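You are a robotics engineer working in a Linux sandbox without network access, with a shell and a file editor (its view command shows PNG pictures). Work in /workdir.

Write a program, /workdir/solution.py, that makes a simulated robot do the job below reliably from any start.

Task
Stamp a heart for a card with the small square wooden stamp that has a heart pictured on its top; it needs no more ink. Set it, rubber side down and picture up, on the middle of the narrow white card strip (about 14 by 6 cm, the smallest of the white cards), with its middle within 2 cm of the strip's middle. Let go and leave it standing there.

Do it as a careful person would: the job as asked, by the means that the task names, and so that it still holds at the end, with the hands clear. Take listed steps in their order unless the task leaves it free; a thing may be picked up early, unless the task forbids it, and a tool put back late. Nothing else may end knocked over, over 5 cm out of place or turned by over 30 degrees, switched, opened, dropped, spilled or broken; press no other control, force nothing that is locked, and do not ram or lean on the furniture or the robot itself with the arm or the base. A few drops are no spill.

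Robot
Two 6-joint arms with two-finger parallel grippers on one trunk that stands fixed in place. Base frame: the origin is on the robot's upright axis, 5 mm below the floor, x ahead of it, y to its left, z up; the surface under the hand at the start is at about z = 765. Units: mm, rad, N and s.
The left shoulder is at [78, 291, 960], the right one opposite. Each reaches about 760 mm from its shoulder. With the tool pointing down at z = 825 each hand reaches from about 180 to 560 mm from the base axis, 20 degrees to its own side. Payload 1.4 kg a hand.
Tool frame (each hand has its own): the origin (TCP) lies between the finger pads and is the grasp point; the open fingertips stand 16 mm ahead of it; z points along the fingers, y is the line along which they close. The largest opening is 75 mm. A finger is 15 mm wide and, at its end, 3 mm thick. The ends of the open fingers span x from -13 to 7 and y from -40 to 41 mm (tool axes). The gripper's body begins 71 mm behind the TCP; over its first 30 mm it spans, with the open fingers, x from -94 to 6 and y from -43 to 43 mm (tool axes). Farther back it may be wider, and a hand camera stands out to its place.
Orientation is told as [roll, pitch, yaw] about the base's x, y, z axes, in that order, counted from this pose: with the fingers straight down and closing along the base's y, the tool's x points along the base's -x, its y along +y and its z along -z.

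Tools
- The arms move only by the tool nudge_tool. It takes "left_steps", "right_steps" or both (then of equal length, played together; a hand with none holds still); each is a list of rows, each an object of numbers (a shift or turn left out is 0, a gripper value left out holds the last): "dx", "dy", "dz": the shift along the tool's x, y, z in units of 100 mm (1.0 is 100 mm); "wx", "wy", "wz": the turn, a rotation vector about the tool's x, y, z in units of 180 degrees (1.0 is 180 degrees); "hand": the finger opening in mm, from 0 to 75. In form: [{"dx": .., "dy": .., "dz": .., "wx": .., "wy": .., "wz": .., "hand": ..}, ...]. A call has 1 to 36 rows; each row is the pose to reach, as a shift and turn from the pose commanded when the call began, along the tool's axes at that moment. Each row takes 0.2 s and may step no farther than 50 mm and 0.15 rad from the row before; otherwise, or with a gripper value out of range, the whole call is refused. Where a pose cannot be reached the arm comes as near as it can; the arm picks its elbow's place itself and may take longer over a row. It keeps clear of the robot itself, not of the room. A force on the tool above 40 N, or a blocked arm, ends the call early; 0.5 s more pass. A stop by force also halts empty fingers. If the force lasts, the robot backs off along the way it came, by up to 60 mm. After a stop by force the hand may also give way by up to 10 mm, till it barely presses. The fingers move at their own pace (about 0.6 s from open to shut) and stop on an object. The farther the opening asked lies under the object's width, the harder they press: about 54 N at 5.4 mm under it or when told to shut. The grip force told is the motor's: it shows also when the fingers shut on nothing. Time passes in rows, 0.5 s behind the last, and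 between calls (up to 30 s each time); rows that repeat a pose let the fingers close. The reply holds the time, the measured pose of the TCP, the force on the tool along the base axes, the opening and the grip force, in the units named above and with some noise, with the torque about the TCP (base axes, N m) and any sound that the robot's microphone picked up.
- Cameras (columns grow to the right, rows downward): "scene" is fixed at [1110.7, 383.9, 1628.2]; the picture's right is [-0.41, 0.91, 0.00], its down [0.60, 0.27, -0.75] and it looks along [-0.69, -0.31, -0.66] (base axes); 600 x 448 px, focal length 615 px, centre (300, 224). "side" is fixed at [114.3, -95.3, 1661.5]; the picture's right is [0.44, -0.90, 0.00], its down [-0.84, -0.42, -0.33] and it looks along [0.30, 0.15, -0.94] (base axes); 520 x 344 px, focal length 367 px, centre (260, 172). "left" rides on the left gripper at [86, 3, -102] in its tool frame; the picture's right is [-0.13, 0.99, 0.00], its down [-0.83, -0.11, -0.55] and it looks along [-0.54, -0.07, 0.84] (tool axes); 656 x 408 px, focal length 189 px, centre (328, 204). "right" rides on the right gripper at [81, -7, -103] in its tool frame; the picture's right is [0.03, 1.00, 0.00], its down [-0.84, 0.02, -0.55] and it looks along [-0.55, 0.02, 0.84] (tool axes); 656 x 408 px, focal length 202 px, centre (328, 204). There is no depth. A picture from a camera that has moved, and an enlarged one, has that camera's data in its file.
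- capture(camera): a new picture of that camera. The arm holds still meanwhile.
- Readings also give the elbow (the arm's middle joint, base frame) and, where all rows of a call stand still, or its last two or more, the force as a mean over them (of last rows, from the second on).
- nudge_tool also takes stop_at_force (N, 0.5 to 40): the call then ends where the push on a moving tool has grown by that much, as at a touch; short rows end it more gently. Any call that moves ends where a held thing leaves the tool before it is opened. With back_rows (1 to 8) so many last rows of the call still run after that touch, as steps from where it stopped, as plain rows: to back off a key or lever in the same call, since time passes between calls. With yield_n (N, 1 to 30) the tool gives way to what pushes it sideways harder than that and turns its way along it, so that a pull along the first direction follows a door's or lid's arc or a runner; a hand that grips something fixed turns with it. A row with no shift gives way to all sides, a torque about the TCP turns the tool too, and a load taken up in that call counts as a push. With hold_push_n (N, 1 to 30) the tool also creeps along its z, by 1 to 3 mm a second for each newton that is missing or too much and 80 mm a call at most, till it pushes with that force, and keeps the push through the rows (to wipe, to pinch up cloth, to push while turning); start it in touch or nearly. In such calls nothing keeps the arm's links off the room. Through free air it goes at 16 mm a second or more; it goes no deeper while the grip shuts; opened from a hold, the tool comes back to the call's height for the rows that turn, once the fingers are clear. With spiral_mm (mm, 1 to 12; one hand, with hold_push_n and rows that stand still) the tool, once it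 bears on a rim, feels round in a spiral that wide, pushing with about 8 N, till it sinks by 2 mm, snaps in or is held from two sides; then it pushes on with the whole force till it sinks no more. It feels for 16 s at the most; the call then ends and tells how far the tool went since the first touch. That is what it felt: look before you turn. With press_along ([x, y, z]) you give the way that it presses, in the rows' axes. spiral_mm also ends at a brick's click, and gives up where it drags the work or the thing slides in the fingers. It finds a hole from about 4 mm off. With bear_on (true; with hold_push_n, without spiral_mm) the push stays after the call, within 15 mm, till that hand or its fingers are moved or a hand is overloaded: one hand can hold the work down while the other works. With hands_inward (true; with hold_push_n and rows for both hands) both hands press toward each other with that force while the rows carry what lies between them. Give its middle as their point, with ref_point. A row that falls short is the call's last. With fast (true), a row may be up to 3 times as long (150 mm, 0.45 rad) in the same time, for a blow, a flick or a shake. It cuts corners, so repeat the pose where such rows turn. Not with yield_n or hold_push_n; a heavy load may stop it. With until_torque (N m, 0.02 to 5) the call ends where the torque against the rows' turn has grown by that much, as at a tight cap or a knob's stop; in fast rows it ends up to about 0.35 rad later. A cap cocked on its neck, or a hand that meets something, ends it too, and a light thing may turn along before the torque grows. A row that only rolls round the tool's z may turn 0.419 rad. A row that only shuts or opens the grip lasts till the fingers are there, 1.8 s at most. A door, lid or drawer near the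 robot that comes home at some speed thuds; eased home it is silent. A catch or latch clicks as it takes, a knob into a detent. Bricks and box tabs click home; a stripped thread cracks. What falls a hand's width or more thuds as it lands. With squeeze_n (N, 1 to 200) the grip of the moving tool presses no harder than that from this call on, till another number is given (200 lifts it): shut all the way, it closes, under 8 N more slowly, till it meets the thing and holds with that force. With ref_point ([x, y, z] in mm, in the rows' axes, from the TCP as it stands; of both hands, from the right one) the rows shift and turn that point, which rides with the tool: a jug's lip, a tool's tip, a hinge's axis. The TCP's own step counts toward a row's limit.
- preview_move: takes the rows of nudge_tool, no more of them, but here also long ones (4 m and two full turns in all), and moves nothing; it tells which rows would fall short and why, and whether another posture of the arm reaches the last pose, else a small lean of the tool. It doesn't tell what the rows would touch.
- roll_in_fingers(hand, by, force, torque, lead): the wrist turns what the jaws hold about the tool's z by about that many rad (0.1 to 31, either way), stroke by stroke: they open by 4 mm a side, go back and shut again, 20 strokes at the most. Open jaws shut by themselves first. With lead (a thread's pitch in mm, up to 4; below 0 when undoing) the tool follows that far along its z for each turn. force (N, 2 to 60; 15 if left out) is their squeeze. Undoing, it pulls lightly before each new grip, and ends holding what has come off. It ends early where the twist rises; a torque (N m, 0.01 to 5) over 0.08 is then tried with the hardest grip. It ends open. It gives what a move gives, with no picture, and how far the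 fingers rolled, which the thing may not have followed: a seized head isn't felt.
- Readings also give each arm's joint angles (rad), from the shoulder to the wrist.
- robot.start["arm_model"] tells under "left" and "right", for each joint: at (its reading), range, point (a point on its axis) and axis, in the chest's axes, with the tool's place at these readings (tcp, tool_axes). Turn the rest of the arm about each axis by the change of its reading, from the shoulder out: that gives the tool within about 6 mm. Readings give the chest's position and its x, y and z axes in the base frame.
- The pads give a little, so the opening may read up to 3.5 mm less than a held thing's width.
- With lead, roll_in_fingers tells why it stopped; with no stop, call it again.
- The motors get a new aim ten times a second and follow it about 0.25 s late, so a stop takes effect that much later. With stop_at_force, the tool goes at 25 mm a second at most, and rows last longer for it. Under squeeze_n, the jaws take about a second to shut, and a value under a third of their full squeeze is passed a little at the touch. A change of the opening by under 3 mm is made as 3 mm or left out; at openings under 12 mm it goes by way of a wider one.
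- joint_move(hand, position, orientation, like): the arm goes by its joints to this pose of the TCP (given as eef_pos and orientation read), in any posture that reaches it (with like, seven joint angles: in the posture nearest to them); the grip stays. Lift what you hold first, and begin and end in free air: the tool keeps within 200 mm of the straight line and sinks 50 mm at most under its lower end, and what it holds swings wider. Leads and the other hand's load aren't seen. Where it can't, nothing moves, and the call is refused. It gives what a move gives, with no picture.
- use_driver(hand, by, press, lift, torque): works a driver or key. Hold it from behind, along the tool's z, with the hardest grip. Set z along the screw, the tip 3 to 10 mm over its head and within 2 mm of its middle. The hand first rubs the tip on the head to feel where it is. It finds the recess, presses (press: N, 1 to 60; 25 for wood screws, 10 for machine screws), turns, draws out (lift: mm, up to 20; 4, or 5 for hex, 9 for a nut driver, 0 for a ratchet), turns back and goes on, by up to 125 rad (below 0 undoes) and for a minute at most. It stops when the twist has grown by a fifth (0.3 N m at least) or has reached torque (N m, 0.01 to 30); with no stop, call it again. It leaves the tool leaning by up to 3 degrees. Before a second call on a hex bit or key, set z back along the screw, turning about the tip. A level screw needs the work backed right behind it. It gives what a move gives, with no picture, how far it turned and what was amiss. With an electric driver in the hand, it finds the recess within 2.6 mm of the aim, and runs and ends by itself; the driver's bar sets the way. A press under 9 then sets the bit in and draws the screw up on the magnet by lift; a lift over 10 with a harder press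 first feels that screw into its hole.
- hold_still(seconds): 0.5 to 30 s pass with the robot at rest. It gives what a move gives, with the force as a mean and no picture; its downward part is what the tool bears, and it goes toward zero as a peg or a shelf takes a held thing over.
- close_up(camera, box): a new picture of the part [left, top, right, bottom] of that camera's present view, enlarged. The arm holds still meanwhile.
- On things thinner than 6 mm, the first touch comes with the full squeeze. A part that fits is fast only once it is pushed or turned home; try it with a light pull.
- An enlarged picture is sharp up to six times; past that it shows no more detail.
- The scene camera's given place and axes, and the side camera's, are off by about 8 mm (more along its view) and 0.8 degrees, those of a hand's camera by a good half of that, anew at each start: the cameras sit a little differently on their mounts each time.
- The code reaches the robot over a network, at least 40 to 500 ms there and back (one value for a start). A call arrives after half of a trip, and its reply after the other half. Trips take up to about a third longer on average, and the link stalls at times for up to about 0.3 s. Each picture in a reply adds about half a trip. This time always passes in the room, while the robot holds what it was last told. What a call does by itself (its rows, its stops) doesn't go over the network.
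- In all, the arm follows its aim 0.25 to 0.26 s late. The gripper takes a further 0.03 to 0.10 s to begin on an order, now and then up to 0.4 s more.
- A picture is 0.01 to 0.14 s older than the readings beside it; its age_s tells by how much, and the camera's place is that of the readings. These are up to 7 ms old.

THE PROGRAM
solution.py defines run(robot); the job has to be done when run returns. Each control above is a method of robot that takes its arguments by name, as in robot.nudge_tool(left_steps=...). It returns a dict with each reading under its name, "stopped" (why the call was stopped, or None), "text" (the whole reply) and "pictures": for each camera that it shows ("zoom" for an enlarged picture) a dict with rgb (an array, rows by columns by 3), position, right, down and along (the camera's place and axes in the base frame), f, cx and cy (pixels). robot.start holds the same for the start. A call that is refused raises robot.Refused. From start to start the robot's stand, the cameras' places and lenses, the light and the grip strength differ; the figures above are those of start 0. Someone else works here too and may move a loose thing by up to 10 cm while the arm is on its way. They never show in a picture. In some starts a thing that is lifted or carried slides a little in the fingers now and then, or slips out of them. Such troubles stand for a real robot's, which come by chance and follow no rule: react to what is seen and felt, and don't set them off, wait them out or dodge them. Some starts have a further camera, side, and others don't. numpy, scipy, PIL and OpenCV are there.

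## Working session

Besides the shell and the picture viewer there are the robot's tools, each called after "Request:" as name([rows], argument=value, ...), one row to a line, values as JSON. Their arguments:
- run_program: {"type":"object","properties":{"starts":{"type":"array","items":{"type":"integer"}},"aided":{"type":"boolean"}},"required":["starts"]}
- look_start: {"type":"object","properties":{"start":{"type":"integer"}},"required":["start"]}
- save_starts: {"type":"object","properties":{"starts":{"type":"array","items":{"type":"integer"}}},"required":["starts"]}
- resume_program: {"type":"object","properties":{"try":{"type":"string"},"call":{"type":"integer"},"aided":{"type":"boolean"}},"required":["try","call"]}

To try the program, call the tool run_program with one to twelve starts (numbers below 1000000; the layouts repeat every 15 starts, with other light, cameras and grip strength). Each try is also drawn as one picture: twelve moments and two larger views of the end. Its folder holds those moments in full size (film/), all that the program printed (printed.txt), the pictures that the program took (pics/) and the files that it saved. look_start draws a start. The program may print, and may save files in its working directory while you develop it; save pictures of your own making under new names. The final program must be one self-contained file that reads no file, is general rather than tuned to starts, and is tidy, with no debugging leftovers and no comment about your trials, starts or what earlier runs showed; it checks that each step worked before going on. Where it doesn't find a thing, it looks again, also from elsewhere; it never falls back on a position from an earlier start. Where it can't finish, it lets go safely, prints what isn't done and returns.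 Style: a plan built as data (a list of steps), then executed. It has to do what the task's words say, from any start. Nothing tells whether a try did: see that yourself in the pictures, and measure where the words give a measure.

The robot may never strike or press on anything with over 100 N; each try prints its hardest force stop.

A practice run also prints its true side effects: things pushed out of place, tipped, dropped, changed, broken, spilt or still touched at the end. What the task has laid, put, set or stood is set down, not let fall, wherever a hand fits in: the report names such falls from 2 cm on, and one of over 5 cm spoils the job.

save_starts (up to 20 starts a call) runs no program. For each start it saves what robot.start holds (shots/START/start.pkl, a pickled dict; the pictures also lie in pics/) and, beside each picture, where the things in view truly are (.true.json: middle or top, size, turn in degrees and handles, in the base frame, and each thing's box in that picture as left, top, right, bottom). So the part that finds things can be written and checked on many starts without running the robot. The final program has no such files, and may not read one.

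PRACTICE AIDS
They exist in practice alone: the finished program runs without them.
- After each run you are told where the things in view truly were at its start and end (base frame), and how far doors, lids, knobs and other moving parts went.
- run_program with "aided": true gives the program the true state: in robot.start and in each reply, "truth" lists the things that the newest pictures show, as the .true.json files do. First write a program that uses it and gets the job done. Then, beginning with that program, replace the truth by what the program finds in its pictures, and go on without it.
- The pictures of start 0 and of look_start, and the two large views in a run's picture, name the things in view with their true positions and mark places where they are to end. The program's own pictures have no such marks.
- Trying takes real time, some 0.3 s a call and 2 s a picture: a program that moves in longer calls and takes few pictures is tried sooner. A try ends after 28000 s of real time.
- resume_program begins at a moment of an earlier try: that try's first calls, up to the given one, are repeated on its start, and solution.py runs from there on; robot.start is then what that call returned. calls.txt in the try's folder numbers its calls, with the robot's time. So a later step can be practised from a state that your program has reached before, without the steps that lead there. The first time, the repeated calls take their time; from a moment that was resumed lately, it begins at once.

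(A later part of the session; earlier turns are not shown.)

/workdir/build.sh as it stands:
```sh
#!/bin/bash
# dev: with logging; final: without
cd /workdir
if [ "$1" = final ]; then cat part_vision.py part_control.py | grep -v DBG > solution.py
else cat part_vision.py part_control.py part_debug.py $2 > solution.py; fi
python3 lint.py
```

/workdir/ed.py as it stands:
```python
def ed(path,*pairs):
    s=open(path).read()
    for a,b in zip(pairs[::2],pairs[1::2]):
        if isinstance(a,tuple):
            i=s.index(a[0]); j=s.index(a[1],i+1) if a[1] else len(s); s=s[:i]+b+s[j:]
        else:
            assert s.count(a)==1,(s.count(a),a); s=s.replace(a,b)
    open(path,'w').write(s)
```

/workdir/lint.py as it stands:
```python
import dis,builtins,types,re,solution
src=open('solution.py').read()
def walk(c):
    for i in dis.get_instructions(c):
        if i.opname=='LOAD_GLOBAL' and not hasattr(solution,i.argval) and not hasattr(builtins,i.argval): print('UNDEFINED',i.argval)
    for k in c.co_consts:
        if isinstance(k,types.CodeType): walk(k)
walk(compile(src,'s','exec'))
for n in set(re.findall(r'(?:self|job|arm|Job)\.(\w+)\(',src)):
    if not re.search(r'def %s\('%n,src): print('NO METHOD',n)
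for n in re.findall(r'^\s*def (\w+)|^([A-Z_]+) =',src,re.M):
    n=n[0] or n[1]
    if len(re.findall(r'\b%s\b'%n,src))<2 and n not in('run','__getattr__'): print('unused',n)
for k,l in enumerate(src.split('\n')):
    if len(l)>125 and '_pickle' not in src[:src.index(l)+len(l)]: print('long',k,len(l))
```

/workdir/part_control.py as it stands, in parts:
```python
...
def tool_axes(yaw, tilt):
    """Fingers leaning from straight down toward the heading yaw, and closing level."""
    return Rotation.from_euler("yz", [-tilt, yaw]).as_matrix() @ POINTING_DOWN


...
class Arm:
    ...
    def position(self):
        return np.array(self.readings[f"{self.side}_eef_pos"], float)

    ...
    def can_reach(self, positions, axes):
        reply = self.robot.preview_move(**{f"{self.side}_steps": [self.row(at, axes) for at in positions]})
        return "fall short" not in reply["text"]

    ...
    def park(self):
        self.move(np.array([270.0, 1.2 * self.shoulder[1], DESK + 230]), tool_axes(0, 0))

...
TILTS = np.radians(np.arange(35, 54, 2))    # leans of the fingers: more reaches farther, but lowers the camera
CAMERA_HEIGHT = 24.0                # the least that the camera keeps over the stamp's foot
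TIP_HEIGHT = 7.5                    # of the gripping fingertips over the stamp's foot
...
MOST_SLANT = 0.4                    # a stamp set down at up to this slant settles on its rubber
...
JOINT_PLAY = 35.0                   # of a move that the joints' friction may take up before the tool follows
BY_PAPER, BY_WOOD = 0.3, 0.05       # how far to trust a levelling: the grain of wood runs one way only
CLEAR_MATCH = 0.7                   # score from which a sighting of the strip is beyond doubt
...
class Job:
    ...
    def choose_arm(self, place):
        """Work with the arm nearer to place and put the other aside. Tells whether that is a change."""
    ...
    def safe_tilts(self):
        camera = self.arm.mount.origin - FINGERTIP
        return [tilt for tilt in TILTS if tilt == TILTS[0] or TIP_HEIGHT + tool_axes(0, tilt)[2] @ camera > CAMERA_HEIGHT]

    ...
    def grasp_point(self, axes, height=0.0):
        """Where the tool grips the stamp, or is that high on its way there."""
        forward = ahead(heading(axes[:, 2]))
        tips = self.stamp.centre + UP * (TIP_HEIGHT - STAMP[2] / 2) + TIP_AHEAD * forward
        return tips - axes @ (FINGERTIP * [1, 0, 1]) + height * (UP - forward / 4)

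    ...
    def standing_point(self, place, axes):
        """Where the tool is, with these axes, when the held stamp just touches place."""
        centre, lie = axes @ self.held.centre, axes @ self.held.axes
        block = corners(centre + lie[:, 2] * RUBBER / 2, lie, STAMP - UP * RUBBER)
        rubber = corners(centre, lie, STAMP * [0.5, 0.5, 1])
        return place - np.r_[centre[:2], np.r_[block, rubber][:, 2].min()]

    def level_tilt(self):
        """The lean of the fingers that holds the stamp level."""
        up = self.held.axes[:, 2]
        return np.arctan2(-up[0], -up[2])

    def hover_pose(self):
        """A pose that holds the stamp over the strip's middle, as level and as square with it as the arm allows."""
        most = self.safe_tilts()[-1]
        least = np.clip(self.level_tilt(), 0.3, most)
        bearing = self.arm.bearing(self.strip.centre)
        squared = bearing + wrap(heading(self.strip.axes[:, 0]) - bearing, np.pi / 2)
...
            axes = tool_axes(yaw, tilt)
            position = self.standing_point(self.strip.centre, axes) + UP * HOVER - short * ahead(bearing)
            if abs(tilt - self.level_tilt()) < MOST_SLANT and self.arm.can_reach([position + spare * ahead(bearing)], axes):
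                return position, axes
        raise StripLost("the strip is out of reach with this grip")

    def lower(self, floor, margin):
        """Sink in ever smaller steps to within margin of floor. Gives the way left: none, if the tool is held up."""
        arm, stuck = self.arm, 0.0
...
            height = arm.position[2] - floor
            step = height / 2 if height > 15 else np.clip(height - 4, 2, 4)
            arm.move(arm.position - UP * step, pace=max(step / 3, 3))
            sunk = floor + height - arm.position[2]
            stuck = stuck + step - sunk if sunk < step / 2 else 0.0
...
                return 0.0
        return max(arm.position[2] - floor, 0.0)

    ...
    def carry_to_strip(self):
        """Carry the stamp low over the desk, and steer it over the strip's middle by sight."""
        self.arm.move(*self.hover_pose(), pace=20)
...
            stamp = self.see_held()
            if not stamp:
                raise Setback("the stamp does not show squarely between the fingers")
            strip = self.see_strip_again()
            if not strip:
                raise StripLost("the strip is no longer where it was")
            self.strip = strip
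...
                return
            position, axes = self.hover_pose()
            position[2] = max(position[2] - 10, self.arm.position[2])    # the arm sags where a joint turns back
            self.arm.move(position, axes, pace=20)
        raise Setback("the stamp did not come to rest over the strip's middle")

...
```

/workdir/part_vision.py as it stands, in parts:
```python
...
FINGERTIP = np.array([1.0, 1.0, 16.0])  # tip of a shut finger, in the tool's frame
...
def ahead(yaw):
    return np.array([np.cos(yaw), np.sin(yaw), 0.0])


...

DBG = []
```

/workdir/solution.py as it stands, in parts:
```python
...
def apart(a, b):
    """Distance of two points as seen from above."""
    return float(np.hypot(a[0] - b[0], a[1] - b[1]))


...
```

```bash
cd /workdir && python3 - <<'E'
from ed import ed
ed('part_control.py',
'while arm.position[2] > floor + margin:','while arm.position[2] > floor + margin + min(stuck, 3):',
'(JOINT_PLAY if height > 15 else height / 2 - 1)','(JOINT_PLAY if height > 15 else 9)',
('SINK_DRIFT = 4.0','BY_PAPER, BY_WOOD'),'',
('    def aim(self):','    def level_tilt'),'',
'self.standing_point(self.aim(), axes)','self.standing_point(self.strip.centre, axes)',
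'apart(stamp.centre, self.aim())','apart(stamp.centre, strip.centre)',
'[(squared, least, 0, 25)] + [(bearing, tilt, 0, 12) for','[(squared, least, 0, 22)] + [(bearing, tilt, 0, 8) for',
'[(bearing, most, 0, 4), (bearing, most, 5, 2)]','[(bearing, most, 3, 4), (bearing, most, 8, 2)]',
'for near_enough in (7, 7, 8, 9, 10, 12):','for near_enough in (7, 7, 8, 9, 11, 13):')
E
./build.sh final; sed -n '/^# -* the job/,$p' solution.py
```

```text
# ---------------------------------------------------------------- the job

TILTS = np.radians(np.arange(35, 54, 2))    # leans of the fingers: more reaches farther, but lowers the camera
CAMERA_HEIGHT = 24.0                # the least that the camera keeps over the stamp's foot
TIP_HEIGHT = 7.5                    # of the gripping fingertips over the stamp's foot
TIP_AHEAD = 5.0                     # and how far they reach past its middle
AJAR = 60.0                         # between the fingers as they come down around the stamp or leave it
SQUEEZE = 50.0
MOST_SLANT = 0.4                    # a stamp set down at up to this slant settles on its rubber
HOVER = 28.0                        # of the carried stamp over the strip
PRESS = 1.0                         # how far past the touch the stamp is set down
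JOINT_PLAY = 35.0                   # of a move that the joints' friction may take up before the tool follows
BY_PAPER, BY_WOOD = 0.3, 0.05       # how far to trust a levelling: the grain of wood runs one way only
CLEAR_MATCH = 0.7                   # score from which a sighting of the strip is beyond doubt
GOOD_ENOUGH = 16.0                  # between the stamp's middle and the strip's


class Job:
    """The steps of the job, and what has been seen so far."""

    def __init__(self, robot):
        readings = dict(robot.start)
        self.robot = robot
        self.arms = [Arm(robot, side, readings) for side in ("left", "right")]
        self.arm = None         # the arm that does the work
        self.sighted = set()    # arms whose fingertips have been sighted
        self.strip = None
        self.stamp = None       # where it was last seen standing
        self.held = None        # how it sits in the fingers, in the tool's frame
        self.grasp_yaw = None   # heading of the fingers when they took it
        self.misses = 0         # approaches since the last one that got around the stamp

    # -------- helpers

    def choose_arm(self, place):
        """Work with the arm nearer to place and put the other aside. Tells whether that is a change."""
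        arm, other = sorted(self.arms, key=lambda arm: apart(place, arm.shoulder) - 25 * (arm is self.arm))
        if arm is self.arm:
            return False
        other.park()
        self.arm = arm
        return True

    def grips(self):
        return STAMP[:2].min() - 6 < self.arm.gap < STAMP[:2].max() + 4

    def safe_tilts(self):
        camera = self.arm.mount.origin - FINGERTIP
        return [tilt for tilt in TILTS if tilt == TILTS[0] or TIP_HEIGHT + tool_axes(0, tilt)[2] @ camera > CAMERA_HEIGHT]

    def needed_tilt(self):
        """The least lean with which the fingers get over the strip with some reach to spare."""
        yaw = self.arm.bearing(self.strip.centre)
        beyond = self.strip.centre + 12 * ahead(yaw) + UP * (HOVER + STAMP[2])
        tilts = self.safe_tilts()
        return next((tilt for tilt in tilts if self.arm.can_reach([beyond], tool_axes(yaw, tilt))), tilts[-1])

    def may_hold_strip(self, place):
        """Whether place is about within reach, and no farther from the last sighting than things get moved."""
        in_reach = min(apart(place, arm.shoulder) for arm in self.arms) < 720
        return in_reach and (not self.strip or apart(place, self.strip.centre) < 140)

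    def see_strip(self, near, reach, yaw=None):
        """The best match with the strip around near, if it lies where and as high as the strip may; or None."""
        view = self.arm.look(circle(near, reach - 15), level=BY_PAPER)
        stamp = self.arm.from_tool(self.held) if self.held else self.stamp
        if stamp:
            view.hide(corners(stamp.centre, stamp.axes, STAMP + 10))
        strip = find_strip(view, near, reach, yaw)
        if not strip or strip.score < 0.4 or not self.may_hold_strip(strip.centre):
            return None
        height, doubt = (self.strip.centre[2], 18) if self.strip else (DESK, 30)
        return strip if abs(strip.centre[2] - height) < doubt else None

    def see_strip_again(self):
        """A fair match will do where the strip was seen before; anywhere else it has to be a clear one."""
        for reach, yaw in ((125, heading(self.strip.axes[:, 0])), (190, None)):
            found = self.see_strip(self.strip.centre, reach, yaw)
            if found and (found.score > CLEAR_MATCH or apart(found.centre, self.strip.centre) < 18):
                return found
        return None

    def see_block(self, guess, reach, turns):
        view = self.arm.look(corners(guess.centre, guess.axes, STAMP + 2 * reach))
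        return fit_block(view, guess, reach, turns)

    def see_held(self):
        """See how the stamp sits in the fingers now, and give its place in the room; or None."""
        if not self.grips():
            raise Setback("the stamp has left the fingers")
        guess = self.arm.from_tool(self.held)
        pivots = [self.arm.axes[:, 1] * angle for angle in np.linspace(-0.6, 0.6, 17)]
        stamp = self.see_block(guess, 12, pivots) or self.see_block(guess, 20, pivots)
        if stamp:
            self.held = self.arm.to_tool(stamp)
        return stamp

    def grasp_point(self, axes, height=0.0):
        """Where the tool grips the stamp, or is that high on its way there."""
        forward = ahead(heading(axes[:, 2]))
        tips = self.stamp.centre + UP * (TIP_HEIGHT - STAMP[2] / 2) + TIP_AHEAD * forward
        return tips - axes @ (FINGERTIP * [1, 0, 1]) + height * (UP - forward / 4)

    def grasp_yaws(self, tilt):
        """The headings from which the fingers can take the stamp squarely, the handiest first."""
        def feasible(yaw):
            axes = tool_axes(yaw, tilt)
            return self.arm.can_reach([self.grasp_point(axes, 80), self.grasp_point(axes) - [12, 0, 12]], axes)

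        yaws = heading(self.stamp.axes[:, 0]) + np.arange(4) * np.pi / 2
        awkwardness = np.abs(wrap(yaws - self.arm.bearing(self.stamp.centre)))
        return list(filter(feasible, yaws[np.argsort(awkwardness)[:3]]))

    def standing_point(self, place, axes):
        """Where the tool is, with these axes, when the held stamp just touches place."""
        centre, lie = axes @ self.held.centre, axes @ self.held.axes
        block = corners(centre + lie[:, 2] * RUBBER / 2, lie, STAMP - UP * RUBBER)
        rubber = corners(centre, lie, STAMP * [0.5, 0.5, 1])
        return place - np.r_[centre[:2], np.r_[block, rubber][:, 2].min()]

    def level_tilt(self):
        """The lean of the fingers that holds the stamp level."""
        up = self.held.axes[:, 2]
        return np.arctan2(-up[0], -up[2])

    def hover_pose(self):
        """A pose that holds the stamp over the strip's middle, as level and as square with it as the arm allows."""
        most = self.safe_tilts()[-1]
        least = np.clip(self.level_tilt(), 0.3, most)
        bearing = self.arm.bearing(self.strip.centre)
        squared = bearing + wrap(heading(self.strip.axes[:, 0]) - bearing, np.pi / 2)
        options = [(squared, least, 0, 22)] + [(bearing, tilt, 0, 8) for tilt in np.arange(least, most, 0.035)]
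        for yaw, tilt, short, spare in options + [(bearing, most, 3, 4), (bearing, most, 8, 2)]:
            axes = tool_axes(yaw, tilt)
            position = self.standing_point(self.strip.centre, axes) + UP * HOVER - short * ahead(bearing)
            if abs(tilt - self.level_tilt()) < MOST_SLANT and self.arm.can_reach([position + spare * ahead(bearing)], axes):
                return position, axes
        raise StripLost("the strip is out of reach with this grip")

    def lower(self, floor, margin):
        """Sink in ever smaller steps to within margin of floor. Gives the way left: none, if the tool is held up."""
        arm, stuck = self.arm, 0.0
        while arm.position[2] > floor + margin + min(stuck, 3):
            height = arm.position[2] - floor
            step = height / 2 if height > 15 else np.clip(height - 4, 2, 4)
            arm.move(arm.position - UP * step, pace=max(step / 3, 3))
            sunk = floor + height - arm.position[2]
            stuck = stuck + step - sunk if sunk < step / 2 else 0.0
            if stuck > (JOINT_PLAY if height > 15 else 9):
                return 0.0
        return max(arm.position[2] - floor, 0.0)

    def put_down(self, place):
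        """Lower the stamp onto place and open as it arrives, for cards slide under a stamp that bears on them."""
        arm = self.arm
        way = self.lower(self.standing_point(place, arm.axes)[2], 15)
        if way:
            self.see_held()
            way = self.lower(self.standing_point(place, arm.axes)[2] - PRESS, 5)
        if not self.grips():
            raise Setback("the stamp has left the fingers")
        arm.move(arm.position - UP * way, pace=3, hand=AJAR)
        if arm.gap < AJAR - 8:
            raise Setback("the fingers did not open")
        self.note_release(place[2])

    def note_release(self, floor):
        """Expect the stamp to stand on floor, under where it was held."""
        stamp, self.held = self.arm.from_tool(self.held), None
        self.stamp = Found(np.r_[stamp.centre[:2], floor + STAMP[2] / 2], turn(UP * heading(stamp.axes[:, 0])), 0.0)

    def clear_hand(self):
        """Leave the hand open and up in free air; a stamp still in it is first put back where it stood."""
        arm = self.arm
        if arm is None:
            return
        if self.held and self.grips():
            axes = tool_axes(self.grasp_yaw, np.clip(self.level_tilt(), 0, self.safe_tilts()[-1]))
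            place = self.stamp.centre - UP * STAMP[2] / 2
            target = self.standing_point(place, axes)
            if apart(target, arm.position) > 10:
                arm.rise_to(target[2] + 15)
                arm.move(target + UP * 20, axes, pace=20)
            self.put_down(place)
        elif self.held:
            self.note_release(self.strip.centre[2])
        if arm.gap < AJAR - 8:
            arm.move(arm.position, hand=AJAR)
        arm.rise_to(DESK + 110)
        arm.move(arm.position, hand=OPEN)

    # -------- steps

    def locate_strip(self):
        """Look closely at each white place on the desk, from one vantage after another."""
        middle = np.array([560.0, 0.0, DESK])
        views = [arm.look(level=BY_PAPER) for arm in self.arms]
        places = [place for view in views for place in white_places(view, middle, 400)[:1]]
        first = self.strip.centre if self.strip else np.mean(places or [middle], axis=0)
        for vantage in (first, middle + [0, 200, 0], middle - [0, 200, 0]):
            self.choose_arm(vantage)
            self.arm.go_over(vantage, 170, back=90)
            places = [vantage] + white_places(self.arm.look(level=BY_PAPER), vantage, 300)
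            for place in filter(self.may_hold_strip, places):
                if apart(place, vantage) > 60:
                    self.arm.go_over(place, 170, back=90)
                rough = self.see_strip(place, 190)
                if not rough or rough.score < 0.5:
                    continue
                self.choose_arm(rough.centre)
                self.arm.go_over(rough.centre, 130, back=90)
                strip = self.see_strip(rough.centre, 130, heading(rough.axes[:, 0]))
                if strip and strip.score > CLEAR_MATCH - 0.15 * (apart(strip.centre, rough.centre) < 10):
                    self.strip = strip
                    return
        raise Setback("the narrow white strip is nowhere to be seen")

    def sight_fingertips(self):
        """Correct the camera's place on the hand, once two sightings against different backgrounds agree."""
        arm, errors = self.arm, []
        if arm in self.sighted:
            return
        for shift in product((-70, -20, 30), (30, -30, -90), (0,)):
            error = arm.mount_error(self.strip.centre + shift)
            if error is None:
                continue
            if any(np.linalg.norm(error - earlier) < 2 for earlier in errors):
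                arm.mount.origin = arm.mount.origin + error
                self.strip = self.strip._replace(centre=self.strip.centre + arm.axes @ error)
                self.sighted.add(arm)
                return
            errors.append(error)
        raise Setback("the fingertips do not show against the paper")

    def locate_stamp(self):
        """Pick out what may be the heart in a wide picture, and make sure of it from close above."""
        arm, top = self.arm, self.strip.centre[2] + STAMP[2] + 5
        vantages = [(380, 0), (380, 180), (380, -180), (550, 100), (550, -100)]
        if self.stamp:
            vantages.insert(0, self.stamp.centre[:2])
        for vantage in vantages:
            vantage = np.r_[vantage, top]
            arm.go_over(vantage, 150, back=20)
            for place in heart_places(arm.look(level=BY_WOOD), vantage, 220):
                rough = find_heart(arm.look(circle(place, 60)), place)
                if not rough:
                    continue
                place = rough.centre + UP * STAMP[2] / 2
                arm.go_over(np.r_[place[:2], top], 100, back=0)
                view = arm.look(circle(place, 60))
                stamp = find_heart(view, place)
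                if stamp and fit_block(view, stamp, 3, [np.zeros(3)]):
                    self.stamp = stamp
                    return
        raise Setback("no stamp with a heart on top is to be seen")

    def reach_for_stamp(self):
        """Come down around the stamp, leaning as the fingers must lean later to reach the strip."""
        arm, tilt = self.arm, self.needed_tilt()
        yaws = self.grasp_yaws(tilt)[:2]
        if not yaws:
            raise Setback("the stamp is out of reach")
        yaw = yaws[self.misses % len(yaws)]
        self.misses += 1
        arm.move(self.grasp_point(tool_axes(yaw, tilt), 80), tool_axes(yaw, tilt), hand=AJAR)
        for height, share in ((45, 1), (12, 1), (1, 1), (0, 0.7), (0, 0.6), (0, 0.5), (0, 0.5)):
            if height > 10:
                yaw += wrap(heading(self.stamp.axes[:, 0]) - yaw, np.pi / 2)
            axes, before = tool_axes(yaw, tilt) if height else arm.axes, arm.position
            goal = self.grasp_point(axes, height)
            arm.move(before + share * (goal - before), axes, pace=12)
            if arm.position[2] > goal[2] + 4 and abs(arm.position[2] - before[2]) < 1.2:
                arm.move(2 * arm.position - goal)
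                raise Setback("something beside the stamp is in the way")
            stamp = self.see_block(self.stamp, 18 if height > 20 else 10, [UP * angle for angle in (0, -0.08, 0.08)])
            if not stamp:
                raise Setback("the stamp is no longer where it was")
            self.stamp = stamp._replace(axes=turn(UP * heading(stamp.axes[:, 0])))
            error = np.abs((self.grasp_point(arm.axes) - arm.position) @ turn(UP * yaw))
            if (error < (4, 3, 2)).all():
                break
        if (error > (7, 6, 4)).any():
            raise Setback("the fingers did not get around the stamp")
        self.grasp_yaw, self.misses = yaw, 0

    def grip_and_lift(self):
        arm = self.arm
        arm.move(arm.position, hand=0, squeeze_n=SQUEEZE)
        if not self.grips():
            raise Setback(f"the fingers shut to {arm.gap} mm, which is not the stamp's width")
        self.held = arm.to_tool(self.stamp)
        lift = max(12, self.strip.centre[2] + HOVER - (self.stamp.centre[2] - STAMP[2] / 2))
        arm.rise_to(arm.position[2] + lift, pace=8)
        if not self.grips():
            raise Setback("the stamp did not come along")

    def carry_to_strip(self):
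        """Carry the stamp low over the desk, and steer it over the strip's middle by sight."""
        self.arm.move(*self.hover_pose(), pace=20)
        for near_enough in (7, 7, 8, 9, 11, 13):
            stamp = self.see_held()
            if not stamp:
                raise Setback("the stamp does not show squarely between the fingers")
            strip = self.see_strip_again()
            if not strip:
                raise StripLost("the strip is no longer where it was")
            self.strip = strip
            if apart(stamp.centre, strip.centre) < near_enough and stamp.axes[2, 2] > np.cos(MOST_SLANT):
                return
            position, axes = self.hover_pose()
            position[2] = max(position[2] - 10, self.arm.position[2])    # the arm sags where a joint turns back
            self.arm.move(position, axes, pace=20)
        raise Setback("the stamp did not come to rest over the strip's middle")

    def set_down(self):
        self.put_down(self.strip.centre)

    def draw_back(self):
        self.clear_hand()
        if self.arm.fingertips()[:, 2].min() < self.stamp.centre[2] + 40:
            raise Setback("the hand did not rise clear of the stamp")

    def inspect(self):
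        """From clear above, measure that the stamp stands level on the strip's middle."""
        for height, back in ((130, 90), (100, 40), (170, 120)):
            self.arm.go_over(self.strip.centre, height, back)
            stamp = self.see_block(self.stamp, 16, [UP * angle for angle in (0, -0.1, 0.1)])
            strip = stamp and self.see_strip_again()
            if strip:
                self.stamp, self.strip = stamp, strip
                eye = self.arm.posed(copy(self.arm.mount)).origin
                sight = stamp.centre - eye
                off = apart(eye + sight * (strip.centre[2] + STAMP[2] / 2 - eye[2]) / sight[2], strip.centre)
                if off > GOOD_ENOUGH or stamp.axes[2, 2] < np.cos(0.2):
                    raise Setback(f"the stamp leans or stands off the middle (by {off:.0f} mm)")
                print(f"The stamp stands {off:.1f} mm from the middle of the strip.")
                return
        raise Setback("stamp and strip are not to be seen together")


Step = namedtuple("Step", "name action otherwise")

PLAN = [
    Step("find the strip", Job.locate_strip, otherwise="find the strip"),
    Step("sight the fingertips", Job.sight_fingertips, otherwise="find the strip"),
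    Step("find the stamp", Job.locate_stamp, otherwise="find the stamp"),
    Step("reach for the stamp", Job.reach_for_stamp, otherwise="find the stamp"),
    Step("grip and lift it", Job.grip_and_lift, otherwise="find the stamp"),
    Step("carry it over the strip", Job.carry_to_strip, otherwise="find the stamp"),
    Step("set it down and let go", Job.set_down, otherwise="see that it stands on the middle"),
    Step("draw back", Job.draw_back, otherwise="see that it stands on the middle"),
    Step("see that it stands on the middle", Job.inspect, otherwise="find the stamp"),
]
MOST_SETBACKS = 6


def run(robot):
    job, names = Job(robot), [step.name for step in PLAN]
    troubles = (Setback, robot.Refused, ValueError, cv2.error)
    index = setbacks = 0
    while index < len(PLAN):
        step = PLAN[index]
        try:
            step.action(job)
            index += 1
        except troubles as trouble:
            print(f"Could not {step.name}: {trouble}")
            for _ in range(3):
                try:
                    job.clear_hand()
                    break
                except troubles as further:
                    print(f"Could not clear the hand: {further}")
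            setbacks += 1
            if setbacks > MOST_SETBACKS:
                print("Not done: " + "; ".join(names[index:]) + ".")
                return
            index = 0 if isinstance(trouble, StripLost) else names.index(step.otherwise)
```

```bash
cd /workdir && python3 - <<'E'
from ed import ed
ed('part_control.py',
('    def choose_arm','    def grips'),
'''    def choose_arm(self, place):
        """Work with the arm nearer to place and put the other aside."""
        arm, other = sorted(self.arms, key=lambda arm: apart(place, arm.shoulder) - 25 * (arm is self.arm))
        if arm is not self.arm:
            other.park()
            self.arm = arm

''',
('    def safe_tilts','    def needed_tilt'),
'''    def safe_tilts(self):
        """The leans that keep the hand's camera clear of the desk."""
        camera = self.arm.mount.origin - FINGERTIP
        return [tilt for tilt in TILTS if TIP_HEIGHT + tool_axes(0, tilt)[2] @ camera > CAMERA_HEIGHT] or [TILTS[0]]

''',
'''            if abs(tilt - self.level_tilt()) < MOST_SLANT and self.arm.can_reach([position + spare * ahead(bearing)], axes):
''','''            settles = abs(tilt - self.level_tilt()) < MOST_SLANT
            if settles and self.arm.can_reach([position + spare * ahead(bearing)], axes):
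''',
'''            axes, before = tool_axes(yaw, tilt) if height else arm.axes, arm.position
            goal = self.grasp_point(axes, height)
''','''            axes = tool_axes(yaw, tilt) if height else arm.axes
            before, goal = arm.position, self.grasp_point(axes, height)
''')
s=open('part_vision.py').read()
s=s[:s.rindex('DBG = []')].rstrip('\n')+'\n\n\nDBG = []\n'
open('part_vision.py','w').write(s)
E
./build.sh final; awk 'length>120{print FILENAME": "FNR": "length}' solution.py; grep -n -B4 -A2 "the arms$" solution.py; grep -n -i "dbg\|truth\|pickle\|open(\|trial\|start [0-9]" solution.py; wc -l solution.py
```

```text
solution.py: 532: 125
451-        found.append(finger[finger @ outward > (finger @ outward).max() - 3].mean(0))
452-    return np.array(found) if np.linalg.norm(found[0] - found[1]) > 50 else None
453-
454-
455:# ---------------------------------------------------------------- the arms
456-
457-class Setback(Exception):
146:    trials = np.radians(list(product(np.arange(-45, 45, 2), leans, leans)))
147:    votes = [np.exp(-(misses(batch) / 0.03) ** 2) @ np.minimum(length, 120) for batch in np.array_split(trials, 45)]
150:               for first in trials[np.argsort(np.concatenate(votes))[-8:]]), key=lambda fit: fit.cost)
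969 solution.py
```

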